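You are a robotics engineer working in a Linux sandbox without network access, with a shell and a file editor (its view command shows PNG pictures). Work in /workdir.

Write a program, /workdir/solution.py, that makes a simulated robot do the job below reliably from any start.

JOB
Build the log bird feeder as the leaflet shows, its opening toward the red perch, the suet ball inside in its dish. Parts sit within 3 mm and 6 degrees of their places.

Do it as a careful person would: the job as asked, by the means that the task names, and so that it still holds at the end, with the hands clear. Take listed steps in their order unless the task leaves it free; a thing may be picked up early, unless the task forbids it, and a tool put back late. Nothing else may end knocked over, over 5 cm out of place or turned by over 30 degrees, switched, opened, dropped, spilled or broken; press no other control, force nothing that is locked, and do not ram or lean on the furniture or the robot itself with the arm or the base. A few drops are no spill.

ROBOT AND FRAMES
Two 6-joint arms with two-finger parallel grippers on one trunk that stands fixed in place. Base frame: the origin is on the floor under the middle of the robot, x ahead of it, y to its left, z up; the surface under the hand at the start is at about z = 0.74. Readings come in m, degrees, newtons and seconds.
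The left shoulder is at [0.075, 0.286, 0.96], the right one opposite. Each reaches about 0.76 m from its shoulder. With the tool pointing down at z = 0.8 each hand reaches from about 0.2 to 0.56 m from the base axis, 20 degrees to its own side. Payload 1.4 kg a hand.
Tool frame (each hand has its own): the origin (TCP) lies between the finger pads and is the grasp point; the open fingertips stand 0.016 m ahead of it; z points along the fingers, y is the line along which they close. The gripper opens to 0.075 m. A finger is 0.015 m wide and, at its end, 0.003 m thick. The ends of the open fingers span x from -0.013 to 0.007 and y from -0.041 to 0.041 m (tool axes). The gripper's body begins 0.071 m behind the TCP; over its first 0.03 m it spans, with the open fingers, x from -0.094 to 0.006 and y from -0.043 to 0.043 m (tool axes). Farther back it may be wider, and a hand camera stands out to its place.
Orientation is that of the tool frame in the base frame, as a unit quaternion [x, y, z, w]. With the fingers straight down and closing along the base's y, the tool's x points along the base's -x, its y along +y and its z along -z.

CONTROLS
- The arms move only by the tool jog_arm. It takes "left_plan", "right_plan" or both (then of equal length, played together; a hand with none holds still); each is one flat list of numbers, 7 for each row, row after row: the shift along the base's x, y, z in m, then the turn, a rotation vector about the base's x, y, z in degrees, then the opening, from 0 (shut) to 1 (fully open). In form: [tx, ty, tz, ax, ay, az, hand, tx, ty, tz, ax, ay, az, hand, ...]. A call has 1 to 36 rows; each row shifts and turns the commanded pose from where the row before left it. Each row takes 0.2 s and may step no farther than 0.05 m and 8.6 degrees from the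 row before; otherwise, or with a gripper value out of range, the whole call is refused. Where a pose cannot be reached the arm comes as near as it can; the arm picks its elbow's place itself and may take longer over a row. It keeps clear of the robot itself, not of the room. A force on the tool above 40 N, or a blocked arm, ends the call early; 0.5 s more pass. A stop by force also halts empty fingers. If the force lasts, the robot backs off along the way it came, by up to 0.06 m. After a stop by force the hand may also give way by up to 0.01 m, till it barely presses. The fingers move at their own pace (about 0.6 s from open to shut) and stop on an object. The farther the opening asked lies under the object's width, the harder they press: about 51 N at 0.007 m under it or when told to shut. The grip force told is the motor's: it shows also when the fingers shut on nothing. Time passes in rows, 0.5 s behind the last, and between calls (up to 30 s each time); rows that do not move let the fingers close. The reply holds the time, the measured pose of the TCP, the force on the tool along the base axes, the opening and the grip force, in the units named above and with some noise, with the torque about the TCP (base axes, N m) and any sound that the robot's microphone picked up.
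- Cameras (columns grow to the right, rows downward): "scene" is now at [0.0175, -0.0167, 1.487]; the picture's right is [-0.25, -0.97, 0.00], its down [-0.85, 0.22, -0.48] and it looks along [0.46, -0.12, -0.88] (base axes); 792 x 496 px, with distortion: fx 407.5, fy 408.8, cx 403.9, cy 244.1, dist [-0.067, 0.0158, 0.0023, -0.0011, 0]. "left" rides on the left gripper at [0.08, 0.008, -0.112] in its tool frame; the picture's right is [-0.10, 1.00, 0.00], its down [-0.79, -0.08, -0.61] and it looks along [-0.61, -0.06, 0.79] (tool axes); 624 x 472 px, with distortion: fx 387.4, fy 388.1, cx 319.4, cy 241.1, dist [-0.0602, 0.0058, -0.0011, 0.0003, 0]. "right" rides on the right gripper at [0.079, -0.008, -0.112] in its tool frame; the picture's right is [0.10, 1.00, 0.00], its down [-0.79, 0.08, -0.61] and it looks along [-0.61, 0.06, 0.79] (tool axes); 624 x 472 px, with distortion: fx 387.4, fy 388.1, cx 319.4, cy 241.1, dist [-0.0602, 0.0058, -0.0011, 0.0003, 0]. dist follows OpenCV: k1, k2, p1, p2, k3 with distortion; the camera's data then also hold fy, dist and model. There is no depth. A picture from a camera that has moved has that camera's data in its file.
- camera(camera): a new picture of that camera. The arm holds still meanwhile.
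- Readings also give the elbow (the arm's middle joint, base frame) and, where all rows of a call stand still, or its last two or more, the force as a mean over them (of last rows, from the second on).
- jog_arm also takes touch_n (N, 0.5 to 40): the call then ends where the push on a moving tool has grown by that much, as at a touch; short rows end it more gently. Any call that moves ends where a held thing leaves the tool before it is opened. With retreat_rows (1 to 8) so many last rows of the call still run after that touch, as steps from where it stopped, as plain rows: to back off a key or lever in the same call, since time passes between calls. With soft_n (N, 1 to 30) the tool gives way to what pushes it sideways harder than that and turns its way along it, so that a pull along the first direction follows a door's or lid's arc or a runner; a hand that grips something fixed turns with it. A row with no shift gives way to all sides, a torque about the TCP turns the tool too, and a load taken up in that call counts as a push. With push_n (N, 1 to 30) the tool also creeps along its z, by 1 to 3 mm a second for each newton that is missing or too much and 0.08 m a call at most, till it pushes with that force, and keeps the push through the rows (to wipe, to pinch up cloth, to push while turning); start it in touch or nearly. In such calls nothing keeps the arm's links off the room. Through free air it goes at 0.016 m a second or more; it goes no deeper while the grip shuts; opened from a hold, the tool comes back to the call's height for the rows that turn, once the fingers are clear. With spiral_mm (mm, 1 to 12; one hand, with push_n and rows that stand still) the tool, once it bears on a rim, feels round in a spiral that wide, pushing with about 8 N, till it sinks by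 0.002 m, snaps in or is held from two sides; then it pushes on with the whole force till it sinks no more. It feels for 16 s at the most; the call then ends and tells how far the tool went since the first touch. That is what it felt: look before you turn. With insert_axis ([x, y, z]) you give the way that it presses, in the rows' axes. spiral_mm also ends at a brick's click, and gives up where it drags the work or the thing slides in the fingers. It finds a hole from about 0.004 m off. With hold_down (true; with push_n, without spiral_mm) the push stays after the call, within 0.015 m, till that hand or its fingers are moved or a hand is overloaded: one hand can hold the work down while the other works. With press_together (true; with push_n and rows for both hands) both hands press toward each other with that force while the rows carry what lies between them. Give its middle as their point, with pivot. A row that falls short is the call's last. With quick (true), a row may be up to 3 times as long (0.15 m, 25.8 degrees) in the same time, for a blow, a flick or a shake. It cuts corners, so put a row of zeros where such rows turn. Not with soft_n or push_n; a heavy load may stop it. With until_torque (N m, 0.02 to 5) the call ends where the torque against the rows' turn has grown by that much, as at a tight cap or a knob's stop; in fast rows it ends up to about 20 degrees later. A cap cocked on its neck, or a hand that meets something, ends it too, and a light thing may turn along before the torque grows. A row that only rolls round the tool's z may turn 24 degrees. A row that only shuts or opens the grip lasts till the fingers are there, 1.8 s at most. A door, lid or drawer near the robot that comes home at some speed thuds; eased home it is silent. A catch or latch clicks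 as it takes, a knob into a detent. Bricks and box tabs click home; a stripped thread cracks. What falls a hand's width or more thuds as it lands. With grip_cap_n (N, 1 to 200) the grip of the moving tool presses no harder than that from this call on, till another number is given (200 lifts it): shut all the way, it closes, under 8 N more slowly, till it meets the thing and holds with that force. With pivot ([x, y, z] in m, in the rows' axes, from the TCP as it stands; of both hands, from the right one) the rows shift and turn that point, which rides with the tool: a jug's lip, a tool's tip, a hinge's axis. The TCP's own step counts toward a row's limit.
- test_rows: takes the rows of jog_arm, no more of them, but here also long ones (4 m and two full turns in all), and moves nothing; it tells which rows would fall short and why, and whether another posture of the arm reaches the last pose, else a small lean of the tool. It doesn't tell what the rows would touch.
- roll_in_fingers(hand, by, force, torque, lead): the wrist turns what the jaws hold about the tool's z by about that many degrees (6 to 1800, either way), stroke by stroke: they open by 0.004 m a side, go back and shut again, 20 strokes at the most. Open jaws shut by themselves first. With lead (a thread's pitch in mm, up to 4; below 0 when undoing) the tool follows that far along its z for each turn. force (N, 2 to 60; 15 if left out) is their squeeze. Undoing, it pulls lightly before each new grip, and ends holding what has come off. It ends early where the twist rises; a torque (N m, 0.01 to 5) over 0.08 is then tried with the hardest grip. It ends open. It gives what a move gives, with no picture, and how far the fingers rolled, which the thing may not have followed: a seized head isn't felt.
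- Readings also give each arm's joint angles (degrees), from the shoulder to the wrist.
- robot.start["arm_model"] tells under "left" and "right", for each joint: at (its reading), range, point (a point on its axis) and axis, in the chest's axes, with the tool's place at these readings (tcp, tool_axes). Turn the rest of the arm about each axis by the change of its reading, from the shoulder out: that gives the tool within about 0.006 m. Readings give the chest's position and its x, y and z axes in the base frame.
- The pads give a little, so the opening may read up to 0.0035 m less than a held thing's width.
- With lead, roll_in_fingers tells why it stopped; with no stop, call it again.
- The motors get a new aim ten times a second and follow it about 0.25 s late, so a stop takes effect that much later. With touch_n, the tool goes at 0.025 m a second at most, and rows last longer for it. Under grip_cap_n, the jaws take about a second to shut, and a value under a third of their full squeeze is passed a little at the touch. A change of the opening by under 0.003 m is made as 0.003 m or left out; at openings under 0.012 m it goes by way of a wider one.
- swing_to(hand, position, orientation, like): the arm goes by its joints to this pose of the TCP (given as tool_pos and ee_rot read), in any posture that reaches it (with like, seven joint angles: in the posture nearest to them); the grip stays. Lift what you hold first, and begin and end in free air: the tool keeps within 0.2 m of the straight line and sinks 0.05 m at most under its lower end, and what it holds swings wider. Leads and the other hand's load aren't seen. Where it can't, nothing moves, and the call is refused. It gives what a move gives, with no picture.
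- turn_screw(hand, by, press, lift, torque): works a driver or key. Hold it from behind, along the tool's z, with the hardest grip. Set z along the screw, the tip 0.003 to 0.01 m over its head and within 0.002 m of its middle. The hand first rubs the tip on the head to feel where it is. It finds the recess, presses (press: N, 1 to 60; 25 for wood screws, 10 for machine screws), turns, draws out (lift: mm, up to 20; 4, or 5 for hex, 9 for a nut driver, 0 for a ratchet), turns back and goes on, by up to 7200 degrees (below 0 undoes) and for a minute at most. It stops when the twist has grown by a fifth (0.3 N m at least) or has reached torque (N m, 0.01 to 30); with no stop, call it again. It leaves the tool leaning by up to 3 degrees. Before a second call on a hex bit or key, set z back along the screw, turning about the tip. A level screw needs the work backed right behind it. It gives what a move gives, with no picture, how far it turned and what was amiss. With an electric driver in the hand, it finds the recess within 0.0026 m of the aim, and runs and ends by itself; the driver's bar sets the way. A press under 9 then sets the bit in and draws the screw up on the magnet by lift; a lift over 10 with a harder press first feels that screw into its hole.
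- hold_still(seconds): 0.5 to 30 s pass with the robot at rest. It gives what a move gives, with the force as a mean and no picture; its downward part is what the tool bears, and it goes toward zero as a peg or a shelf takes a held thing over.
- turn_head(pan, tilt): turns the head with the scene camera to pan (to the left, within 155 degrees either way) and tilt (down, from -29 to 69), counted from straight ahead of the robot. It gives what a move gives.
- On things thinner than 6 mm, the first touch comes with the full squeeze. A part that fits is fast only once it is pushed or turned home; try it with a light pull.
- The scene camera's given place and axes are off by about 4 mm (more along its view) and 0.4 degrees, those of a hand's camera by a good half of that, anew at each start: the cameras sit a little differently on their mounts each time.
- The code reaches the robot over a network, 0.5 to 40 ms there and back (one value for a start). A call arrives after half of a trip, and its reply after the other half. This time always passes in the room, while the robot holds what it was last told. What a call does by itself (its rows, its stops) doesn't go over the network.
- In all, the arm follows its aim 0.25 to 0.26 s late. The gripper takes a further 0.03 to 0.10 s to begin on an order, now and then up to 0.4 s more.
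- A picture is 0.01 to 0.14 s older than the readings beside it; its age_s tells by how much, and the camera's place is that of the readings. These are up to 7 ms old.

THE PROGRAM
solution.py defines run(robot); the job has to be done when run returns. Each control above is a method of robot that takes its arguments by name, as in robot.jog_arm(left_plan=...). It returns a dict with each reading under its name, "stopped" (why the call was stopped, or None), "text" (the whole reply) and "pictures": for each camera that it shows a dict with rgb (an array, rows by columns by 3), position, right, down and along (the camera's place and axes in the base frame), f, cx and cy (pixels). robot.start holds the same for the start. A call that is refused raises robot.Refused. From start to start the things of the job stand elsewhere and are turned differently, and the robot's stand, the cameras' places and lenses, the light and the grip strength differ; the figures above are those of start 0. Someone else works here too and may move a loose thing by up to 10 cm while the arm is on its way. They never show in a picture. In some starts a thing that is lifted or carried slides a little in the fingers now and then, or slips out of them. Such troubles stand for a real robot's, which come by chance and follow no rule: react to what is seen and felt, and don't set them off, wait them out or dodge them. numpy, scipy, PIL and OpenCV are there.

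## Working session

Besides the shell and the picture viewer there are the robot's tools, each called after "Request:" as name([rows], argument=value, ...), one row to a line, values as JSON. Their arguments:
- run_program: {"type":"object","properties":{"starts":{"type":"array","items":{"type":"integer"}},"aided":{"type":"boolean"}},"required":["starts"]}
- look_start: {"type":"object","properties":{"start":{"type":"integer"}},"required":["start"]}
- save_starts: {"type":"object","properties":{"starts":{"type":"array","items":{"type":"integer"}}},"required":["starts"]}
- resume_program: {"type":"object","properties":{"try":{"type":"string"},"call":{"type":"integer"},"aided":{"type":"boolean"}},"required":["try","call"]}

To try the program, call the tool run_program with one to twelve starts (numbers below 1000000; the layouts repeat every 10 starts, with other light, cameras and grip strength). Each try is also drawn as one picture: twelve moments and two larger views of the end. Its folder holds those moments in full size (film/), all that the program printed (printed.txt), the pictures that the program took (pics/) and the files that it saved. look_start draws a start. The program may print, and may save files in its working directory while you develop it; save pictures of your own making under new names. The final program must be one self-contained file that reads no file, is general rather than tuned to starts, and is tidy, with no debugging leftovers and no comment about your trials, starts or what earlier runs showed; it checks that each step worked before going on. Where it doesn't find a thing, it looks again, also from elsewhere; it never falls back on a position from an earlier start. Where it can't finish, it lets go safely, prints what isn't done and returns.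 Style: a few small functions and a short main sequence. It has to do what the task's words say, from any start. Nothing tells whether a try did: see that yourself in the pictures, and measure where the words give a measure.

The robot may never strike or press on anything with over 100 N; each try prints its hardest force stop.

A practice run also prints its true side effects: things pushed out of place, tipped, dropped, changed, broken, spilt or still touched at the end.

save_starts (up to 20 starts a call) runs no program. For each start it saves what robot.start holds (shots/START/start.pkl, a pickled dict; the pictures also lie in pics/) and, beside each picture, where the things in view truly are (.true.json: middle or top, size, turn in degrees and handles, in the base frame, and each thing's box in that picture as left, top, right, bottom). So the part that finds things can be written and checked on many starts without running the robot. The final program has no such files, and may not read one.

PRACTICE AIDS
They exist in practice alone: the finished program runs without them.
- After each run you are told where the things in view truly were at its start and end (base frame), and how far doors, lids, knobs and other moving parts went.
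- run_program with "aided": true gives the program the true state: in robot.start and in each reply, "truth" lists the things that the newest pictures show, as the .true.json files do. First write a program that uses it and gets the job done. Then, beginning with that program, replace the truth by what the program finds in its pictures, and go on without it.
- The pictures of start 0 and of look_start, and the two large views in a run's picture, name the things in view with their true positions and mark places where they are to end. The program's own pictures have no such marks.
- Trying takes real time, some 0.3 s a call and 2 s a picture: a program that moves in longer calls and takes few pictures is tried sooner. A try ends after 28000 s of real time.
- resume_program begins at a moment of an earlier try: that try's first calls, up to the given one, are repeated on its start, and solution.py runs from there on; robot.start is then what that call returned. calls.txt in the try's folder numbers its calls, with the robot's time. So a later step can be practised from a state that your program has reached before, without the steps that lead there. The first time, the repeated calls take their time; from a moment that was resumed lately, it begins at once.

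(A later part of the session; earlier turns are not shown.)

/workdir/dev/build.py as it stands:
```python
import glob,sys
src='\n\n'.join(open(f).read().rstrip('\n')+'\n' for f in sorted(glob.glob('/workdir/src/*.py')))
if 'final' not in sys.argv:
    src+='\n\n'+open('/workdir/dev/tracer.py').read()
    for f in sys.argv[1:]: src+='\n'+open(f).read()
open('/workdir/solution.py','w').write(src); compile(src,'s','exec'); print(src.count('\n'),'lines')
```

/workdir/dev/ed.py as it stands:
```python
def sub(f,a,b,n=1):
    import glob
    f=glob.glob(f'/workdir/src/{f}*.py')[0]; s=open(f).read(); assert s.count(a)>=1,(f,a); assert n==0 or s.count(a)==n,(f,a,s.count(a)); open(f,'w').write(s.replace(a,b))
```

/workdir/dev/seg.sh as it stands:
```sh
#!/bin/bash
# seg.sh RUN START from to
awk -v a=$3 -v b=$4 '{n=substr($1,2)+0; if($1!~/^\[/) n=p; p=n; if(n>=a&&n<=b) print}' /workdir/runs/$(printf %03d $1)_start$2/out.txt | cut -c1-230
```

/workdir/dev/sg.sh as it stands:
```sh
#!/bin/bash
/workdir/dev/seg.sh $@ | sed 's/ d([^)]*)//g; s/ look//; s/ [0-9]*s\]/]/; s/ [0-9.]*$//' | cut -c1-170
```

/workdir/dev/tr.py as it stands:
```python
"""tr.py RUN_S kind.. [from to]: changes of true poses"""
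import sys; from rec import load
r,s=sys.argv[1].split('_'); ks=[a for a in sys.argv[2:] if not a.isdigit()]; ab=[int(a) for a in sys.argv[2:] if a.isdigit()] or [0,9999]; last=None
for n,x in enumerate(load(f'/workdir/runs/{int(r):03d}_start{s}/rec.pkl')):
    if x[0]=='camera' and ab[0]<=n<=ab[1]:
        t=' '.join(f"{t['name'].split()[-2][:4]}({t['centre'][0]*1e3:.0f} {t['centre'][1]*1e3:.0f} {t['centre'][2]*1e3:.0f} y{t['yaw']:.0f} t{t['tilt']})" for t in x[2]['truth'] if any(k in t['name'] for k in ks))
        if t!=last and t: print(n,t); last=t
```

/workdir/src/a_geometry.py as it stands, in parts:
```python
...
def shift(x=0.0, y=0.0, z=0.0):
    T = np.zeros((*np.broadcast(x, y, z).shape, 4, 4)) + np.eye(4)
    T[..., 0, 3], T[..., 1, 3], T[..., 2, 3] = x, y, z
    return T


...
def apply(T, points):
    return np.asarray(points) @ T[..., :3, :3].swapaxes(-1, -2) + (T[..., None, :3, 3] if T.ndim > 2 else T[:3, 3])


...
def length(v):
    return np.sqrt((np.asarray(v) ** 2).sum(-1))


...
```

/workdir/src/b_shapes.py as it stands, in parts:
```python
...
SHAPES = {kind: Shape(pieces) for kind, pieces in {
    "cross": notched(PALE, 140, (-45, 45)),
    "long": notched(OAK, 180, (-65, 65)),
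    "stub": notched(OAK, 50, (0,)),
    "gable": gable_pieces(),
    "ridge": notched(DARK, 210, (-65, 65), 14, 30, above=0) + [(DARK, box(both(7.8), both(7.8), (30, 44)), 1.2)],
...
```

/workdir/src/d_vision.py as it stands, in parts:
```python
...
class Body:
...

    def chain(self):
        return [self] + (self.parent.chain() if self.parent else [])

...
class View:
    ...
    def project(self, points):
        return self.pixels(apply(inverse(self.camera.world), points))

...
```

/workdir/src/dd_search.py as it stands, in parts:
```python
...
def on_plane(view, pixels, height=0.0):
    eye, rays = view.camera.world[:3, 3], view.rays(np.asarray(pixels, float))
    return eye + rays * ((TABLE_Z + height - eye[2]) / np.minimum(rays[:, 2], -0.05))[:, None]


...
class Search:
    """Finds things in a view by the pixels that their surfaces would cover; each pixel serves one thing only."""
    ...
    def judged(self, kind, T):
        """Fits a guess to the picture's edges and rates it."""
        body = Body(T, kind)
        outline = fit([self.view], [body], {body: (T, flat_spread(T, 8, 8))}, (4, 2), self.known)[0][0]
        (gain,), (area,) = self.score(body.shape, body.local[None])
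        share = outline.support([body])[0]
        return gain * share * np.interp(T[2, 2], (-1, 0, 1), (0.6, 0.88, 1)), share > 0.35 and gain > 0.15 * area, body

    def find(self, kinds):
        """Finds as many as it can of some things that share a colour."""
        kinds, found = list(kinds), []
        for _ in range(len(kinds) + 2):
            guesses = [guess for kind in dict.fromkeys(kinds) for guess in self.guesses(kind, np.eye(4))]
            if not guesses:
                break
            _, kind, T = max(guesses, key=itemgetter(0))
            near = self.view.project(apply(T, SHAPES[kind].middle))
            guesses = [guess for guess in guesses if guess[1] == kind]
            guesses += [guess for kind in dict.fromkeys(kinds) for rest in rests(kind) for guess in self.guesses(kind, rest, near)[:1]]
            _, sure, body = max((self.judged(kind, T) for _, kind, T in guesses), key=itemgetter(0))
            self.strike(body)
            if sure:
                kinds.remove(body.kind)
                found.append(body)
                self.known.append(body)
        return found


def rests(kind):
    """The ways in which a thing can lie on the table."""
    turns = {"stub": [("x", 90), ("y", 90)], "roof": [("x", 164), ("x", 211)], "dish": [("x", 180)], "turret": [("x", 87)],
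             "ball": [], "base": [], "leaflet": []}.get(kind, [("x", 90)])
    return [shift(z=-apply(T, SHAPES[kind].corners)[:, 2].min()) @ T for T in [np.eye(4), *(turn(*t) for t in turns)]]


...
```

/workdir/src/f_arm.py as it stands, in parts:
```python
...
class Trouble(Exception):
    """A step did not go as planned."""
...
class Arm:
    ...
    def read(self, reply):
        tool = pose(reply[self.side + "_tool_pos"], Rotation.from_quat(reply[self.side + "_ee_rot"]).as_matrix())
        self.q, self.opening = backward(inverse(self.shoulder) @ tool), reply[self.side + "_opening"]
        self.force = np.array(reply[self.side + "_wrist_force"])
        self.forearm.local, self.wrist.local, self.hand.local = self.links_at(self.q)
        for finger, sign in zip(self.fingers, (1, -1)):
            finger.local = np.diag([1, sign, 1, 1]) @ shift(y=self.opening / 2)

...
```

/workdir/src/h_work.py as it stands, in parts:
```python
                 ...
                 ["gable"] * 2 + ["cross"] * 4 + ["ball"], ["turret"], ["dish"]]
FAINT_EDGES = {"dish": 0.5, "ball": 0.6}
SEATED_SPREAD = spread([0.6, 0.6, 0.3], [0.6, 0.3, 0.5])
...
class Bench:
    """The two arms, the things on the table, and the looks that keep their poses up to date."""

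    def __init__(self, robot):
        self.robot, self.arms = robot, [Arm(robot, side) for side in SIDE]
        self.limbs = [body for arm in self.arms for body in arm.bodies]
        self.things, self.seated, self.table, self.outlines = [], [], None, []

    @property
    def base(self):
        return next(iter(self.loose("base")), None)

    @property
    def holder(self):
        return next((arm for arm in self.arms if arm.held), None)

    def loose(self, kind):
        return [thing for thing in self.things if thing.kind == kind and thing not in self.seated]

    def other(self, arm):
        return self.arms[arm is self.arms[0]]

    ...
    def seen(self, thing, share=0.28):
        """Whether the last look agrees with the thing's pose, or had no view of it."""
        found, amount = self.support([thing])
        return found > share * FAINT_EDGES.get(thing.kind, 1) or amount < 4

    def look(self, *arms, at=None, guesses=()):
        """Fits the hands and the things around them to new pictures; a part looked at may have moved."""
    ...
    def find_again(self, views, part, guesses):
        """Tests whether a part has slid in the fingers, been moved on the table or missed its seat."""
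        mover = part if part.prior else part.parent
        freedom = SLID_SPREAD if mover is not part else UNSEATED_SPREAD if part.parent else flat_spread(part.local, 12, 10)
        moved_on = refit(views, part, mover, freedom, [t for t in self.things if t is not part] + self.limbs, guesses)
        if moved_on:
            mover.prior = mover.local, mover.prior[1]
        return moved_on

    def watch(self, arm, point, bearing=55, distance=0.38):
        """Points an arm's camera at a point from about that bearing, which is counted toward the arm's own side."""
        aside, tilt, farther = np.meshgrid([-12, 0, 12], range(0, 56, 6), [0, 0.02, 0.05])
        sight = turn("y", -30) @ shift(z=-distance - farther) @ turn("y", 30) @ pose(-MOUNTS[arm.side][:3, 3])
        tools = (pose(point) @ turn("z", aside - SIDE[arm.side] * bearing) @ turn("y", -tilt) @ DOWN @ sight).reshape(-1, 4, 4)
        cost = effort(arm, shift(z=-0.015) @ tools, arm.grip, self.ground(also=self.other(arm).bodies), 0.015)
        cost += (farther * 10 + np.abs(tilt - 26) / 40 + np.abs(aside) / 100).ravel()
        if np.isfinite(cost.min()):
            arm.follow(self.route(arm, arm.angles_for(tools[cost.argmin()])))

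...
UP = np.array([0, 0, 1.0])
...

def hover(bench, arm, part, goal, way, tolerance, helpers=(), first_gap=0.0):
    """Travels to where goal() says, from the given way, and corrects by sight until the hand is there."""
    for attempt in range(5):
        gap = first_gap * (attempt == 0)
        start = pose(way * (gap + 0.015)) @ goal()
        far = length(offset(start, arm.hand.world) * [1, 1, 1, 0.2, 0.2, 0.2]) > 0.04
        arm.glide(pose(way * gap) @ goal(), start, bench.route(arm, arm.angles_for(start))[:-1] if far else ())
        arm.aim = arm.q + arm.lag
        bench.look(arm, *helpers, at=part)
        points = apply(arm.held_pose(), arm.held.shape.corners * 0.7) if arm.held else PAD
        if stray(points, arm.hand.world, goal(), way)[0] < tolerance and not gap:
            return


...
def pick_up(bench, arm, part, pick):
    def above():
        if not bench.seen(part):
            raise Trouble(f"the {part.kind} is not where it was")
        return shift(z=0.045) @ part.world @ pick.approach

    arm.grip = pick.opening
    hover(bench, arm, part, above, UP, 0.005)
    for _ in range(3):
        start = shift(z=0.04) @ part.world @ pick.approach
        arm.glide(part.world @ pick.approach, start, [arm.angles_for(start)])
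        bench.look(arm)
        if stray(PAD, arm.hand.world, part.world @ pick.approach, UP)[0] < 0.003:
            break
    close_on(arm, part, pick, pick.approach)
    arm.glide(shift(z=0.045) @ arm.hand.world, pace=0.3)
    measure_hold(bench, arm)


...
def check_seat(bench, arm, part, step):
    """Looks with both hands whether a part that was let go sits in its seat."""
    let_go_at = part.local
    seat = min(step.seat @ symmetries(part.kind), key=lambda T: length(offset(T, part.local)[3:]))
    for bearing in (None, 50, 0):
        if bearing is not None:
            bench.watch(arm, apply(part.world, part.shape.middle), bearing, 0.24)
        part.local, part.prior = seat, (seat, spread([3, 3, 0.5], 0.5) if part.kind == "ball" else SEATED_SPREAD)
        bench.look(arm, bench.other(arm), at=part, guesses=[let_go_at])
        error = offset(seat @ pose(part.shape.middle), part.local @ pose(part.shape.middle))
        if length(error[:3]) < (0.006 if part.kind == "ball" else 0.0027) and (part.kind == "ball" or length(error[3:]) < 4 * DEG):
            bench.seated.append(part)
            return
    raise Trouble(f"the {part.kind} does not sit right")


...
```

View /workdir/view/a.png

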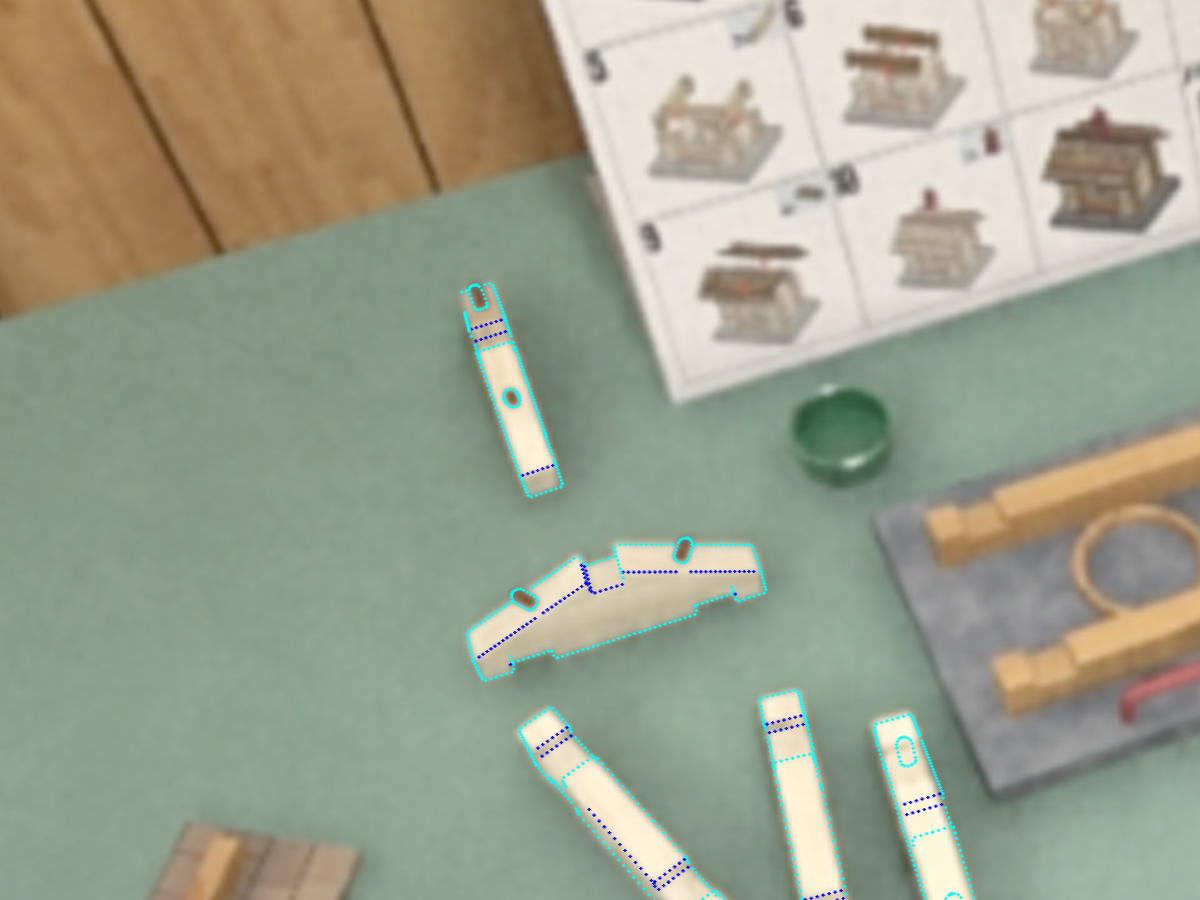

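```bash
cd /workdir/dev; export OMP_NUM_THREADS=1 OPENBLAS_NUM_THREADS=1; cat > e.py <<'EOF'
from ed import sub
sub('dd_','''            _, kind, T = max(guesses, key=itemgetter(0))
            near = self.view.project(apply(T, SHAPES[kind].middle))
            guesses = [guess for guess in guesses if guess[1] == kind]
            guesses += [guess for kind in dict.fromkeys(kinds) for rest in rests(kind) for guess in self.guesses(kind, rest, near)[:1]]
            _, sure, body = max((self.judged(kind, T) for _, kind, T in guesses), key=itemgetter(0))
''','''            likeliest = max(guesses, key=itemgetter(0))[1]
            first = max((self.judged(kind, T) for _, kind, T in guesses if kind == likeliest), key=itemgetter(0))
            near = self.view.project(first[2].middle)
            rivals = [guess for kind in dict.fromkeys(kinds) for rest in rests(kind) for guess in self.guesses(kind, rest, near)[:1]]
            _, sure, body = max([first, *(self.judged(kind, T) for _, kind, T in rivals)], key=itemgetter(0))
''')
sub('d_v','''    def chain(self):''','''    @property
    def middle(self):
        return apply(self.world, self.shape.middle)

    def chain(self):''')
sub('h_','apply(part.world, part.shape.middle)','part.middle')
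sub('h_','''    def watch(self''','''    def mistaken(self, part):
        """Whether the last look shows the part to be its look-alike, in which case all such parts are sorted anew."""
        if part.kind not in LOOK_ALIKES or part.parent:
            return False
        search, kinds = Search(self.outlines[0].view, self.around(part)), (part.kind, LOOK_ALIKES[part.kind])
        (own, _, _), (other, sure, twin) = (search.judged(kind, part.local) for kind in kinds)
        if sure and other > 1.3 * own:
            self.things = [thing for thing in self.things if thing.parent or thing.kind not in kinds] + [twin]
        return twin in self.things

    def watch(self''')
sub('h_','[t for t in self.things if t is not part] + self.limbs','self.around(part)')
sub('h_','''    def other(self, arm):''','''    def around(self, part):
        return [thing for thing in self.things if thing is not part] + self.limbs

    def other(self, arm):''')
sub('h_','FAINT_EDGES =','LOOK_ALIKES = {"cross": "gable", "gable": "cross"}\nFAINT_EDGES =')
sub('h_','''    def above():
        if not bench.seen(part):
            raise Trouble(f"the {part.kind} is not where it was")
        return shift(z=0.045) @ part.world @ pick.approach

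    arm.grip = pick.opening
    hover(bench, arm, part, above, UP, 0.005)
''','''    arm.grip, planned_for = pick.opening, part.world
    for _ in hover(bench, arm, part, lambda: shift(z=0.045) @ part.world @ pick.approach, UP, 0.005):
        if bench.mistaken(part) or not bench.seen(part) or length(part.middle - apply(planned_for, part.shape.middle)) > 0.025:
            raise Trouble(f"the {part.kind} is not where it was")
''')
sub('h_','''    """Travels to where goal() says, from the given way, and corrects by sight until the hand is there."""''','''    """Travels to where goal() says, from the given way, and corrects by sight; yields after each look."""''')
sub('h_','''        bench.look(arm, *helpers, at=part)
        points =''','''        bench.look(arm, *helpers, at=part)
        yield
        points =''')
s=open('/workdir/src/h_work.py').read()
s=s.replace('''        yield
''','''        if not part.parent:
            confirm(bench, part, was_at)
''').replace('''    """Travels to where goal() says, from the given way, and corrects by sight; yields after each look."""
''','''    """Travels to where goal() says, from the given way, and corrects by sight until the hand is there."""
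    was_at = part.middle
''').replace('''    arm.grip, planned_for = pick.opening, part.world
    for _ in hover(bench, arm, part, lambda: shift(z=0.045) @ part.world @ pick.approach, UP, 0.005):
        if bench.mistaken(part) or not bench.seen(part) or length(part.middle - apply(planned_for, part.shape.middle)) > 0.025:
            raise Trouble(f"the {part.kind} is not where it was")
''','''    arm.grip = pick.opening
    hover(bench, arm, part, lambda: shift(z=0.045) @ part.world @ pick.approach, UP, 0.005)
''').replace('''def hover(''','''def confirm(bench, part, expected_at):
    if bench.mistaken(part) or not bench.seen(part) or length(part.middle - expected_at) > 0.025:
        raise Trouble(f"the {part.kind} is not where it was")


def hover(''')
open('/workdir/src/h_work.py','w').write(s)
EOF
python e.py; python det.py | sed 's/leaflet[^b]*base[^ ]* [^ ]*//; s/ball:[^ ]* [^ ]*//' | cut -c1-120; python build.py; grep -h -A1 " PICK" ../runs/016_start*/out.txt | grep -o "PICK [a-z]*\|part\.[0-9]*" | paste - - | sort -k3 | head -8 | tr '\n' ';'
```

```text
0 19 4.0 [7.64 0.28] [1.38 1.91]   roof:0.48/8/0/1 
0 18 4.2 [ 9.01 -0.85] [1.27 2.06]  base:0.61 0.514,-0.201,-90 roof:0.50/9/0/1  turret:0.55/13/-7/1
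1 19 4.8 [1.77 7.99] [1.67 0.77]   
1 19 5.0 [4.24 7.54] [1.4  1.12]   
2 19 4.5 [ 2.21 -4.64] [2.02 1.33]   long:0.42/3/1/1 long:0.50/5/1/1 
2 15 6.4 [ 1.76 -1.53] [1.66 1.26]   
3 19 5.0 [-2.83  9.8 ] [0.59 1.15]   
3 19 4.9 [ 0.32 10.63] [0.76 1.06]   
4 19 5.6 [10.16  1.79] [1.46 0.52]   
4 19 5.0 [10.05 -1.61] [1.9  0.46]   
5 19 4.7 [ 6.03 -2.39] [2.59 1.61]    turret:0.70/7/12/1
5 19 4.6 [ 7.48 -4.41] [2.23 1.92]    turret:0.69/10/13/1
6 19 4.9 [1.89 6.05] [0.62 1.68]    turret:0.67/8/3/1
6 19 4.9 [3.97 4.45] [0.51 1.49]   
7 19 4.5 [-3.46  1.95] [2.95 3.57]    turret:0.71/5/4/1
7 19 4.6 [-3.42 -0.42] [2.71 3.35]    turret:0.72/4/4/1
8 19 4.7 [-4.8   5.39] [1.45 0.78]   roof:0.47/6/0/1 
8 19 4.6 [-1.41  6.08] [1.47 0.64]    turret:0.79/6/4/1
9 19 4.9 [ 8.04 -0.44] [2.71 3.41]   
9 19 4.9 [ 5.54 -1.73] [2.44 2.67]   
1692 lines
part.73	;PICK dish	PICK ball;PICK ball	part.34;PICK dish	part.38;PICK dish	part.39;PICK stub	part.43;PICK ridge	part.51;PICK roof	part.58;
```

```bash
cd /workdir/dev; export OMP_NUM_THREADS=1 OPENBLAS_NUM_THREADS=1; cat > e.py <<'EOF'
from ed import sub
sub('h_','FAINT_EDGES = {"dish": 0.5, "ball": 0.6}\n','')
sub('dd_','def on_plane(','FAINT_EDGES = {"dish": 0.55, "ball": 0.6, "leaflet": 0.6}\n\n\ndef on_plane(')
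sub('dd_','share > 0.35 and','share > 0.35 * FAINT_EDGES.get(kind, 1) and')
EOF
python e.py; python det.py | head -3 | cut -c1-170; python build.py
```

```text
0 19 4.8 [7.64 0.28] [1.38 1.91]  leaflet:0.41 0.721,-0.182,-91 base:0.59 0.513,-0.200,-90 roof:0.48/8/0/1 ball:0.78 0.645,-0.423,87
0 19 4.6 [ 9.02 -0.86] [1.27 2.06]  leaflet:0.34 0.724,-0.183,-91 base:0.61 0.514,-0.201,-90 ball:0.80 0.646,-0.425,170 turret:0.54/13/-7/1
1 19 4.9 [1.77 7.99] [1.67 0.77]  leaflet:0.63 0.710,-0.196,-91 base:0.70 0.506,-0.193,-90 ball:0.75 0.650,-0.111,132
1694 lines
```

Request:
run_program(starts=[6,8,9,10,115,226,338,449], aided=true)

```text
start 6: the program ran to its end; ended at 1031 s after 590 calls; force stops 0; side effects: none; picture: runs/017_start6/film.png
truly, at the start (base frame, m): pale cross log middle [0.398, -0.106, 0.756], turned 176.0 degrees; pale cross log middle [0.429, -0.059, 0.756], turned -7.0 degrees; pale cross log middle [0.256, -0.023, 0.756], turned -2.0 degrees; pale cross log middle [0.464, 0.014, 0.756], turned -159.0 degrees; long log middle [0.314, -0.576, 0.756], turned 100.0 degrees; long log middle [0.475, -0.462, 0.756], turned -2.0 degrees; long log middle [0.5, -0.5, 0.756], turned -1.0 degrees; corner stub middle [0.519, -0.579, 0.756], turned 19.0 degrees; corner stub middle [0.652, -0.433, 0.756], turned -58.0 degrees; pale gable middle [0.588, -0.011, 0.764], turned -91.0 degrees; pale gable middle [0.753, 0.006, 0.764], turned 1.0 degrees; dark ridge beam middle [0.522, -0.534, 0.762], turned 0.0 degrees; shingle roof panel middle [0.444, 0.222, 0.75], turned 147.0 degrees; shingle roof panel middle [0.545, -0.694, 0.75], turned -173.0 degrees; red bell turret middle [0.659, -0.495, 0.773], turned 74.0 degrees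; green feed dish middle [0.649, -0.145, 0.75], turned -15.0 degrees
truly, at the end (base frame, m): pale cross log middle [0.506, -0.315, 0.789], turned -180.0 degrees; pale cross log middle [0.506, -0.184, 0.825], turned 0.0 degrees; pale cross log middle [0.505, -0.314, 0.825], turned 0.0 degrees; pale cross log middle [0.505, -0.185, 0.789], turned 180.0 degrees; long log middle [0.55, -0.249, 0.807], turned 90.0 degrees; long log middle [0.551, -0.249, 0.843], turned -90.0 degrees; long log middle [0.461, -0.25, 0.843], turned -90.0 degrees; corner stub middle [0.46, -0.184, 0.807], turned 90.0 degrees; pale gable middle [0.506, -0.184, 0.869], turned 0.0 degrees; pale gable middle [0.506, -0.314, 0.869], turned 0.0 degrees; dark ridge beam middle [0.506, -0.249, 0.9], turned 90.0 degrees; shingle roof panel middle [0.561, -0.25, 0.882], turned 90.0 degrees; shingle roof panel middle [0.451, -0.249, 0.882], turned -90.0 degrees; red bell turret middle [0.506, -0.248, 0.941], turned 89.0 degrees; green fir sign middle [0.358, 0.822, 0.77], turned -90.0 degrees

start 8: the program ran to its end; ended at 938 s after 532 calls; force stops 0; side effects: none; picture: runs/017_start8/film.png
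truly, at the start (base frame, m): pale cross log middle [0.393, 0.007, 0.756], turned 0.0 degrees; pale cross log middle [0.465, 0.055, 0.756], turned -2.0 degrees; pale cross log middle [0.454, 0.107, 0.756], turned 6.0 degrees; pale cross log middle [0.408, 0.175, 0.756], turned -9.0 degrees; long log middle [0.655, -0.263, 0.756], turned 79.0 degrees; long log middle [0.465, -0.322, 0.756], turned -14.0 degrees; long log middle [0.53, -0.388, 0.756], turned -6.0 degrees; corner stub middle [0.45, -0.534, 0.756], turned -136.0 degrees; corner stub middle [0.328, -0.336, 0.756], turned 92.0 degrees; pale gable middle [0.594, 0.14, 0.764], turned -97.0 degrees; pale gable middle [0.739, 0.219, 0.764], turned -91.0 degrees; dark ridge beam middle [0.536, -0.445, 0.762], turned -2.0 degrees; shingle roof panel middle [0.47, 0.321, 0.75], turned 8.0 degrees; shingle roof panel middle [0.66, -0.627, 0.75], turned 171.0 degrees; red bell turret middle [0.527, -0.504, 0.773], turned -43.0 degrees; green feed dish middle [0.609, 0.016, 0.75], turned 72.0 degrees
truly, at the end (base frame, m): pale cross log middle [0.506, -0.085, 0.825], turned 0.0 degrees; pale cross log middle [0.505, -0.085, 0.789], turned 0.0 degrees; pale cross log middle [0.506, -0.215, 0.789], turned 0.0 degrees; pale cross log middle [0.507, -0.215, 0.825], turned 0.0 degrees; long log middle [0.461, -0.15, 0.843], turned 90.0 degrees; long log middle [0.551, -0.15, 0.807], turned 90.0 degrees; long log middle [0.551, -0.15, 0.843], turned 90.0 degrees; corner stub middle [0.46, -0.085, 0.807], turned -90.0 degrees; pale gable middle [0.505, -0.085, 0.869], turned 0.0 degrees; pale gable middle [0.507, -0.215, 0.869], turned -180.0 degrees; dark ridge beam middle [0.506, -0.15, 0.9], turned 91.0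 degrees; shingle roof panel middle [0.561, -0.15, 0.882], turned 91.0 degrees; shingle roof panel middle [0.451, -0.15, 0.882], turned -89.0 degrees; red bell turret middle [0.507, -0.15, 0.941], turned 1.0 degrees

start 9: the program ran to its end; ended at 969 s after 538 calls; force stops 0; side effects: none; picture: runs/017_start9/film.png
truly, at the start (base frame, m): pale cross log middle [0.43, 0.004, 0.756], turned 1.0 degrees; pale cross log middle [0.351, -0.097, 0.756], turned -66.0 degrees; pale cross log middle [0.445, 0.11, 0.756], turned -3.0 degrees; pale cross log middle [0.404, 0.165, 0.756], turned -9.0 degrees; long log middle [0.438, -0.307, 0.756], turned -2.0 degrees; long log middle [0.41, -0.523, 0.756], turned -126.0 degrees; long log middle [0.542, -0.398, 0.756], turned -10.0 degrees; corner stub middle [0.559, -0.503, 0.756], turned -176.0 degrees; corner stub middle [0.658, -0.264, 0.756], turned 57.0 degrees; pale gable middle [0.471, 0.045, 0.764], turned 177.0 degrees; pale gable middle [0.632, 0.151, 0.764], turned 2.0 degrees; dark ridge beam middle [0.519, -0.346, 0.762], turned -2.0 degrees; shingle roof panel middle [0.496, 0.32, 0.75], turned -39.0 degrees; shingle roof panel middle [0.735, -0.604, 0.75], turned -144.0 degrees; red bell turret middle [0.635, -0.115, 0.773], turned -99.0 degrees; green feed dish middle [0.658, 0.013, 0.75], turned -102.0 degrees
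truly, at the end (base frame, m): pale cross log middle [0.506, -0.215, 0.825], turned 0.0 degrees; pale cross log middle [0.505, -0.086, 0.789], turned 180.0 degrees; pale cross log middle [0.506, -0.215, 0.789], turned 0.0 degrees; pale cross log middle [0.505, -0.085, 0.825], turned 0.0 degrees; long log middle [0.551, -0.15, 0.843], turned -90.0 degrees; long log middle [0.551, -0.15, 0.807], turned -90.0 degrees; long log middle [0.46, -0.15, 0.843], turned 91.0 degrees; corner stub middle [0.459, -0.085, 0.807], turned -90.0 degrees; corner stub middle [0.461, -0.215, 0.807], turned 89.0 degrees; pale gable middle [0.505, -0.085, 0.869], turned 180.0 degrees; pale gable middle [0.505, -0.215, 0.869], turned -180.0 degrees; dark ridge beam middle [0.505, -0.15, 0.9], turned -90.0 degrees; shingle roof panel middle [0.56, -0.15, 0.882], turned 90.0 degrees; shingle roof panel middle [0.793, -0.645, 0.75], turned -166.0 degrees; red bell turret middle [0.311, 0.091, 0.773], turned -51.0 degrees; green feed dish middle [0.504, -0.149, 0.772], turned -95.0 degrees
Trouble: the cross is not where it was
Trouble: the fingers missed the roof
Trouble: the roof is out of reach
Trouble: the roof is out of reach
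Trouble: the roof is out of reach
Trouble: the roof is out of reach
Trouble: the roof is out of reach
Trouble: the roof is out of reach
Trouble: the roof is out of reach
Trouble: the roof is out of reach
Trouble: the roof is out of reach
Not done: roof, turret

start 10: the program ran to its end; ended at 1019 s after 601 calls; force stops 1, the hardest at 40 N; side effects: bn roof0 on the floor; picture: runs/017_start10/film.png
truly, at the start (base frame, m): pale cross log middle [0.647, -0.247, 0.756], turned -61.0 degrees; pale cross log middle [0.335, -0.08, 0.756], turned 2.0 degrees; pale cross log middle [0.389, 0.029, 0.756], turned -17.0 degrees; pale cross log middle [0.503, 0.221, 0.756], turned 2.0 degrees; long log middle [0.504, -0.393, 0.756], turned 11.0 degrees; long log middle [0.246, -0.298, 0.756], turned -100.0 degrees; long log middle [0.384, -0.454, 0.756], turned -6.0 degrees; corner stub middle [0.496, -0.58, 0.756], turned 37.0 degrees; corner stub middle [0.41, -0.555, 0.756], turned 118.0 degrees; pale gable middle [0.571, 0.071, 0.764], turned -81.0 degrees; pale gable middle [0.675, 0.045, 0.764], turned -91.0 degrees; dark ridge beam middle [0.525, -0.502, 0.762], turned 0.0 degrees; shingle roof panel middle [0.352, 0.196, 0.75], turned -78.0 degrees; shingle roof panel middle [0.554, -0.671, 0.75], turned -178.0 degrees; red bell turret middle [0.724, -0.537, 0.773], turned 122.0 degrees; green feed dish middle [0.65, -0.097, 0.75], turned -168.0 degrees
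truly, at the end (base frame, m): pale cross log middle [0.505, -0.135, 0.789], turned 0.0 degrees; pale cross log middle [0.505, -0.265, 0.789], turned 0.0 degrees; pale cross log middle [0.505, -0.266, 0.825], turned 1.0 degrees; pale cross log middle [0.503, -0.136, 0.825], turned 0.0 degrees; long log middle [0.549, -0.201, 0.807], turned 90.0 degrees; long log middle [0.459, -0.202, 0.843], turned 91.0 degrees; long log middle [0.549, -0.201, 0.843], turned -89.0 degrees; corner stub middle [0.459, -0.266, 0.807], turned 90.0 degrees; corner stub middle [0.459, -0.136, 0.807], turned -90.0 degrees; pale gable middle [0.504, -0.137, 0.869], turned 1.0 degrees; pale gable middle [0.504, -0.266, 0.869], turned 1.0 degrees; dark ridge beam middle [0.504, -0.201, 0.9], turned 90.0 degrees; shingle roof panel middle [0.559, -0.2, 0.882], turned 90.0 degrees; red bell turret middle [0.724, -0.537, 0.773], turned 122.0 degrees; green feed dish middle [0.505, -0.198, 0.772], turned 165.0 degrees; suet ball middle [0.504, -0.2, 0.786], turned -15.0 degrees
Trouble: the stub is not where it was
Trouble: the left arm stopped: stopped in row 1 (left hand): the force on the tool passed its limit at 40 N (the readings are from after the stop); the commanded pose is now the measured one
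Trouble: the base or the roof is not to be seen
Trouble: the base or the roof is not to be seen
Trouble: the base or the roof is not to be seen
Trouble: the base or the roof is not to be seen
Trouble: the base or the roof is not to be seen
Trouble: the base or the roof is not to be seen
Trouble: the base or the roof is not to be seen
Trouble: the base or the roof is not to be seen
Trouble: the base or the roof is not to be seen
Trouble: the base or the roof is not to be seen
Not done: roof, turret

start 115: the program ran to its end; ended at 981 s after 523 calls; force stops 0; side effects: none; picture: runs/017_start115/film.png
truly, at the start (base frame, m): pale cross log middle [0.477, -0.091, 0.756], turned 7.0 degrees; pale cross log middle [0.429, -0.012, 0.756], turned -2.0 degrees; pale cross log middle [0.487, 0.107, 0.756], turned -178.0 degrees; pale cross log middle [0.445, 0.052, 0.756], turned 11.0 degrees; long log middle [0.463, -0.396, 0.756], turned -2.0 degrees; long log middle [0.506, -0.44, 0.756], turned -2.0 degrees; long log middle [0.541, -0.49, 0.756], turned 0.0 degrees; corner stub middle [0.664, -0.687, 0.756], turned 47.0 degrees; corner stub middle [0.657, -0.329, 0.756], turned 44.0 degrees; pale gable middle [0.577, -0.004, 0.764], turned -92.0 degrees; pale gable middle [0.676, -0.037, 0.764], turned 85.0 degrees; dark ridge beam middle [0.474, -0.549, 0.762], turned 2.0 degrees; shingle roof panel middle [0.535, 0.231, 0.75], turned -20.0 degrees; shingle roof panel middle [0.421, -0.706, 0.75], turned -51.0 degrees; red bell turret middle [0.608, -0.618, 0.773], turned -34.0 degrees; green feed dish middle [0.351, -0.21, 0.75], turned 88.0 degrees
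truly, at the end (base frame, m): pale cross log middle [0.504, -0.315, 0.789], turned 0.0 degrees; pale cross log middle [0.505, -0.315, 0.825], turned 0.0 degrees; pale cross log middle [0.506, -0.185, 0.825], turned 180.0 degrees; pale cross log middle [0.505, -0.185, 0.789], turned 0.0 degrees; long log middle [0.55, -0.25, 0.807], turned 90.0 degrees; long log middle [0.46, -0.249, 0.843], turned 90.0 degrees; long log middle [0.551, -0.25, 0.843], turned -90.0 degrees; corner stub middle [0.46, -0.185, 0.807], turned 90.0 degrees; pale gable middle [0.506, -0.184, 0.869], turned 0.0 degrees; pale gable middle [0.506, -0.315, 0.869], turned -1.0 degrees; dark ridge beam middle [0.506, -0.25, 0.9], turned -90.0 degrees; shingle roof panel middle [0.561, -0.251, 0.882], turned 90.0 degrees; shingle roof panel middle [0.451, -0.248, 0.882], turned -90.0 degrees; red bell turret middle [0.506, -0.249, 0.941], turned 0.0 degrees
Trouble: the dish is not where it was

start 226: the program ran to its end; ended at 1077 s after 596 calls; force stops 0; side effects: none; picture: runs/017_start226/film.png
truly, at the start (base frame, m): pale cross log middle [0.398, -0.106, 0.756], turned 176.0 degrees; pale cross log middle [0.429, -0.059, 0.756], turned -7.0 degrees; pale cross log middle [0.256, -0.023, 0.756], turned -2.0 degrees; pale cross log middle [0.464, 0.014, 0.756], turned -159.0 degrees; long log middle [0.314, -0.576, 0.756], turned 100.0 degrees; long log middle [0.475, -0.462, 0.756], turned -2.0 degrees; long log middle [0.5, -0.5, 0.756], turned -1.0 degrees; corner stub middle [0.519, -0.579, 0.756], turned 19.0 degrees; corner stub middle [0.652, -0.433, 0.756], turned -58.0 degrees; pale gable middle [0.588, -0.011, 0.764], turned -91.0 degrees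; pale gable middle [0.753, 0.006, 0.764], turned 1.0 degrees; dark ridge beam middle [0.522, -0.534, 0.762], turned 0.0 degrees; shingle roof panel middle [0.444, 0.222, 0.75], turned 147.0 degrees; shingle roof panel middle [0.545, -0.694, 0.75], turned -173.0 degrees; red bell turret middle [0.659, -0.495, 0.773], turned 74.0 degrees; green feed dish middle [0.649, -0.145, 0.75], turned -15.0 degrees
truly, at the end (base frame, m): pale cross log middle [0.505, -0.185, 0.825], turned 179.0 degrees; pale cross log middle [0.506, -0.316, 0.789], turned 0.0 degrees; pale cross log middle [0.506, -0.316, 0.825], turned 0.0 degrees; pale cross log middle [0.505, -0.185, 0.789], turned 179.0 degrees; long log middle [0.551, -0.251, 0.807], turned 90.0 degrees; long log middle [0.551, -0.25, 0.843], turned -90.0 degrees; long log middle [0.461, -0.25, 0.843], turned -90.0 degrees; corner stub middle [0.46, -0.184, 0.807], turned 89.0 degrees; pale gable middle [0.506, -0.185, 0.869], turned 0.0 degrees; pale gable middle [0.507, -0.315, 0.869], turned 0.0 degrees; dark ridge beam middle [0.507, -0.251, 0.9], turned -90.0 degrees; shingle roof panel middle [0.561, -0.25, 0.882], turned 90.0 degrees; shingle roof panel middle [0.452, -0.251, 0.882], turned -90.0 degrees; red bell turret middle [0.506, -0.251, 0.941], turned 90.0 degrees
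Trouble: the fingers missed the dish

start 338: the program ran to its end; ended at 1097 s after 598 calls; force stops 0; side effects: none; picture: runs/017_start338/film.png
truly, at the start (base frame, m): pale cross log middle [0.393, 0.007, 0.756], turned 0.0 degrees; pale cross log middle [0.465, 0.055, 0.756], turned -2.0 degrees; pale cross log middle [0.454, 0.107, 0.756], turned 6.0 degrees; pale cross log middle [0.408, 0.175, 0.756], turned -9.0 degrees; long log middle [0.655, -0.263, 0.756], turned 79.0 degrees; long log middle [0.465, -0.322, 0.756], turned -14.0 degrees; long log middle [0.53, -0.388, 0.756], turned -6.0 degrees; corner stub middle [0.45, -0.534, 0.756], turned -136.0 degrees; corner stub middle [0.328, -0.336, 0.756], turned 92.0 degrees; pale gable middle [0.594, 0.14, 0.764], turned -97.0 degrees; pale gable middle [0.739, 0.219, 0.764], turned -91.0 degrees; dark ridge beam middle [0.536, -0.445, 0.762], turned -2.0 degrees; shingle roof panel middle [0.47, 0.321, 0.75], turned 8.0 degrees; red bell turret middle [0.527, -0.504, 0.773], turned -43.0 degrees; green feed dish middle [0.609, 0.016, 0.75], turned 72.0 degrees; suet ball middle [0.65, -0.114, 0.76], turned -173.0 degrees
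truly, at the end (base frame, m): pale cross log middle [0.507, -0.214, 0.825], turned 0.0 degrees; pale cross log middle [0.506, -0.215, 0.789], turned 0.0 degrees; pale cross log middle [0.507, -0.084, 0.825], turned 0.0 degrees; pale cross log middle [0.506, -0.085, 0.789], turned 0.0 degrees; long log middle [0.463, -0.149, 0.843], turned 90.0 degrees; long log middle [0.551, -0.15, 0.807], turned -90.0 degrees; long log middle [0.553, -0.149, 0.843], turned 90.0 degrees; corner stub middle [0.461, -0.085, 0.807], turned -90.0 degrees; pale gable middle [0.507, -0.084, 0.869], turned 0.0 degrees; pale gable middle [0.508, -0.214, 0.869], turned 0.0 degrees; dark ridge beam middle [0.507, -0.149, 0.9], turned 91.0 degrees; shingle roof panel middle [0.562, -0.149, 0.882], turned 91.0 degrees; shingle roof panel middle [0.453, -0.149, 0.882], turned -89.0 degrees; red bell turret middle [0.507, -0.149, 0.941], turned 0.0 degrees
Trouble: the right arm stopped: stopped in row 7 (right hand): the held thing left the tool; the commanded pose is now the measured one
Trouble: the ball has slipped out of the fingers
Trouble: the ball has slipped out of the fingers
Trouble: the right arm stopped: stopped in row 5 (right hand): the held thing left the tool; the commanded pose is now the measured one
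Trouble: the ball has slipped out of the fingers
Trouble: the ball has slipped out of the fingers
Trouble: the ball is not where it was
Trouble: the right arm stopped: stopped in row 5 (right hand): the held thing left the tool; the commanded pose is now the measured one

start 449: the program ran to its end; ended at 1108 s after 653 calls; force stops 0; side effects: none; picture: runs/017_start449/film.png
truly, at the start (base frame, m): pale cross log middle [0.43, 0.004, 0.756], turned 1.0 degrees; pale cross log middle [0.351, -0.097, 0.756], turned -66.0 degrees; pale cross log middle [0.445, 0.11, 0.756], turned -3.0 degrees; pale cross log middle [0.404, 0.165, 0.756], turned -9.0 degrees; long log middle [0.438, -0.307, 0.756], turned -2.0 degrees; long log middle [0.41, -0.523, 0.756], turned -126.0 degrees; long log middle [0.542, -0.398, 0.756], turned -10.0 degrees; corner stub middle [0.559, -0.503, 0.756], turned -176.0 degrees; corner stub middle [0.658, -0.264, 0.756], turned 57.0 degrees; pale gable middle [0.471, 0.045, 0.764], turned 177.0 degrees; pale gable middle [0.632, 0.151, 0.764], turned 2.0 degrees; dark ridge beam middle [0.519, -0.346, 0.762], turned -2.0 degrees; shingle roof panel middle [0.496, 0.32, 0.75], turned -39.0 degrees; shingle roof panel middle [0.735, -0.604, 0.75], turned -144.0 degrees; red bell turret middle [0.635, -0.115, 0.773], turned -99.0 degrees; green feed dish middle [0.658, 0.013, 0.75], turned -102.0 degrees
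truly, at the end (base frame, m): pale cross log middle [0.507, -0.215, 0.825], turned 0.0 degrees; pale cross log middle [0.506, -0.085, 0.789], turned 0.0 degrees; pale cross log middle [0.506, -0.085, 0.825], turned 0.0 degrees; pale cross log middle [0.505, -0.215, 0.789], turned 0.0 degrees; long log middle [0.462, -0.149, 0.843], turned 90.0 degrees; long log middle [0.551, -0.149, 0.807], turned -90.0 degrees; long log middle [0.552, -0.15, 0.843], turned 90.0 degrees; corner stub middle [0.461, -0.085, 0.807], turned -90.0 degrees; corner stub middle [0.461, -0.214, 0.807], turned 90.0 degrees; pale gable middle [0.507, -0.084, 0.869], turned 180.0 degrees; pale gable middle [0.508, -0.214, 0.869], turned 179.0 degrees; dark ridge beam middle [0.507, -0.149, 0.9], turned -90.0 degrees; shingle roof panel middle [0.562, -0.149, 0.882], turned 90.0 degrees; shingle roof panel middle [0.453, -0.148, 0.882], turned -90.0 degrees; red bell turret middle [0.507, -0.149, 0.941], turned 90.0 degrees
```

```bash
cd /workdir/dev; cp -r ../src ../bak/src017; n=$(grep "arm stopped" ../runs/017_start10/out.txt | head -1 | tr -d '[' | cut -d']' -f1); ./sg.sh 17 10 $((n-18)) $((n+8)); python tr.py 17_10 roof $((n-18)) $((n+8)); echo; n=$(grep "missed" ../runs/017_start9/out.txt | head -1 | tr -d '[' | cut -d']' -f1); ./sg.sh 17 9 $((n-22)) $((n+5)); python tr.py 17_9 roof $((n-22)) $((n+8)) | sed 's/roof(560[^)]*)//'; grep -A9 "PICK roof right" ../runs/017_start449/out.txt | cut -c1-180
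```

```text
[468]   rl sup.53/.55 part.49/108,.65/73 pinch(0.7 0.9 -2.0 -1.3 0.1 0.2) err(0.6 0.5 18.4 -0.0 -0.2 0.2) T(5 6 0) F(8 2 1)
[471]   rl sup.52/.56 part.44/105,.63/63 pinch(1.0 1.0 -1.4 -1.3 0.1 0.2) err(-0.0 -0.0 2.0 -0.1 -0.1 0.3) T(5 7 0) F(-2 0 2)
[473]   CHECK
[475]   rl sup.56/.58 part.70/119,.73/80 err(-0.4 0.2 -0.2 0.2 0.1 0.5) T(5 6 -0) F(-6 -2 -2)
[475] === STEP 14 roof
[478] survey True 19 gone [] new []
[478] PICK roof left (344 197 767) tilt3 lean0 c1.5 at(4 -13 19) w12 o29 mis0 q(-27 29 124 24 -5 -49)
[480]   l sup.65 part.65/151 err(3.6 -4.5 -48.4 -0.1 0.6 -1.4) F(-1 0 2)
[482]   l sup.67 part.67/144 err(-1.7 0.4 -44.5 -0.1 0.2 -0.2) F(-0 0 3)
[484]   l sup.61 part.61/145 err(0.6 -0.7 -5.6 0.6 0.5 0.2) F(-3 -1 17)
[485]   ROBOT jog_arm {'stopped': 'stopped in row 1 (left hand): the force on the tool passed its limit at 40 N (the readings are from after the stop); the commanded pose
[485] !! Trouble: the left arm stopped: stopped in row 1 (left hand): the force on the tool passed its limit at 40 N (the readings are from after the stop); the commanded
[486]   ROBOT jog_arm {'stops so far': '1, the hardest at 40 N'}
[487]   ROBOT jog_arm {'stops so far': '1, the hardest at 40 N'}
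[487] === STEP 14 roof
[488] survey False 18 gone ['roof'] new []
[489]   ROBOT turn_head {'stops so far': '1, the hardest at 40 N'}
[490] survey False 18 gone [] new []
[491]   ROBOT turn_head {'stops so far': '1, the hardest at 40 N'}
[492] survey False 18 gone [] new []
[493]   ROBOT turn_head {'stops so far': '1, the hardest at 40 N'}
[493] PICK roof right (511 -656 766) tilt28 lean-0 c2.6 at(47 -13 18) w12 o33 mis0 q(-42 66 51 39 17 45)
467 roof(352 196 750 y-78 t0) roof(554 -671 750 y-178 t0)
488 roof(97 543 964 y78 t4) roof(554 -671 750 y-178 t0)
490 roof(97 542 964 y79 t4) roof(554 -671 750 y-178 t0)

[504]   rl sup.39/.59 part.39/91,.49/95 pinch(1.0 0.9 1.8 -0.5 -4.4 0.5) err(-1.3 -12.3 42.4 -0.5 0.6 -6.7) T(6 -0 1) F(-4 0 2)
[507]   rl sup.26/.59 part.38/90,.53/113 pinch(1.4 0.9 1.2 -0.5 -4.0 0.5) err(2.9 -2.0 15.1 0.3 -0.4 -1.1) T(6 -0 1) F(0 1 2)
[510]   rl sup.25/.60 part.38/90,.57/118 pinch(1.5 0.9 1.4 -0.5 -3.9 0.4) err(0.5 -0.5 12.9 -0.1 0.2 0.1) T(7 0 1) F(-0 1 1)
[513]   rl sup.23/.58 part.43/66,.53/91 pinch(1.6 0.8 1.1 -0.5 -4.0 0.4) err(-0.2 0.4 0.1 -0.3 0.0 0.2) T(7 -1 1) F(0 0 1)
[515]   CHECK
[517]   rl sup.23/.57 part.35/74,.50/88 err(-0.2 0.0 0.1 0.1 -0.2 0.0) T(6 -1 1) F(1 0 -3)
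[517] === STEP 15 roof
[520] survey True 19 gone [] new []
[520] PICK roof right (663 -655 765) tilt58 lean-4 c14.3 at(90 -13 20) w12 o54 mis35 q(-37 79 39 5 29 24)
[522]   r sup.35 part.39/194 err(-40.4 -1.9 -27.3 -1.1 1.6 -0.2) F(-7 5 2)
[524]   r sup.21 part.22/73 err(1.3 -0.1 -2.1 0.5 -0.1 -0.0) F(-8 6 3)
[526] !! Trouble: the fingers missed the roof
[528] === STEP 15 roof
[529] survey True 19 gone ['roof'] new [('roof', '(808 -655 740)', np.float64(1.0))]
[529] !! Trouble: the roof is out of reach
[529] === STEP 15 roof
[530] survey True 19 gone [] new []
[530] !! Trouble: the roof is out of reach
[530] === STEP 15 roof
[531] survey True 19 gone [] new []
[531] !! Trouble: the roof is out of reach
[531] === STEP 15 roof
504 roof(591 -151 916 y84 t26) roof(735 -604 750 y-144 t0)
506 roof(569 -147 896 y89 t27) roof(735 -604 750 y-144 t0)
507 roof(569 -147 896 y89 t26) roof(735 -604 750 y-144 t0)
509 roof(567 -150 895 y90 t26) roof(735 -604 750 y-144 t0)
510 roof(566 -150 895 y90 t26) roof(735 -604 750 y-144 t0)
512  roof(735 -604 750 y-144 t0)
516  roof(735 -604 750 y-144 t0)
529  roof(793 -645 750 y-166 t0)
[541 1339s] PICK roof right (654 -640 765) tilt58 lean0 c11.3 at(82 -13 20) w12 o49 mis29 q(-37 80 37 10 35 26)
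[543 1346s]   look r sup.32 d(-2.7 2.2 -3.8 -0.0 0.6 -0.4) part.36/187 err(-39.3 9.7 -32.3 -0.9 2.0 -0.5) F(1 -0 1) 0.6
[545 1349s]   look r sup.32 d(0.4 0.6 -1.0 -0.2 -0.0 -0.1) part.36/183 err(-39.4 1.7 -25.1 -0.2 -0.2 -0.5) F(-2 2 3) 0.6
[547 1352s]   look r sup.04 d(0.2 -0.8 0.5 0.2 -0.1 0.1) part.05/72 err(1.8 -1.4 1.6 0.3 -0.1 0.1) F(-5 4 1) 0.2
[548 1353s]   shut 10.8 58.3 F(4 -4 3)
[550 1357s]   REFIT roof (-0.8 -0.0 -0.2 -0.0 0.3 0.0)
[550 1357s]   look r sup.03 d(0.1 -0.4 0.3 0.1 -0.0 0.0) part.01/79 pinch(0.0 0.0 0.0 0.0 0.0 0.0) err(1.8 0.0 1.6 0.0 -0.1 0.0) T(-8 -2 12) F(6 -4 -2) 0.4
[550 1357s] SEAT roof right (435 -237 889) tilt62 lean-27 q(-10 14 124 27 60 106)
[554 1373s]   REFIT roof (4.9 -0.0 7.9 0.1 -4.1 0.0)
[554 1374s]   look rl sup.28/.53 d(3.3 -2.8 3.0 0.6 0.9 0.0) d(-0.4 -0.9 -0.1 0.1 -0.2 0.3) part.08/110,.40/161 pinch(3.4 -0.2 13.5 0.6 -8.0 0.3) err(-8.3 4.1 35.8 -0.1 6.5 -1.1) T
```

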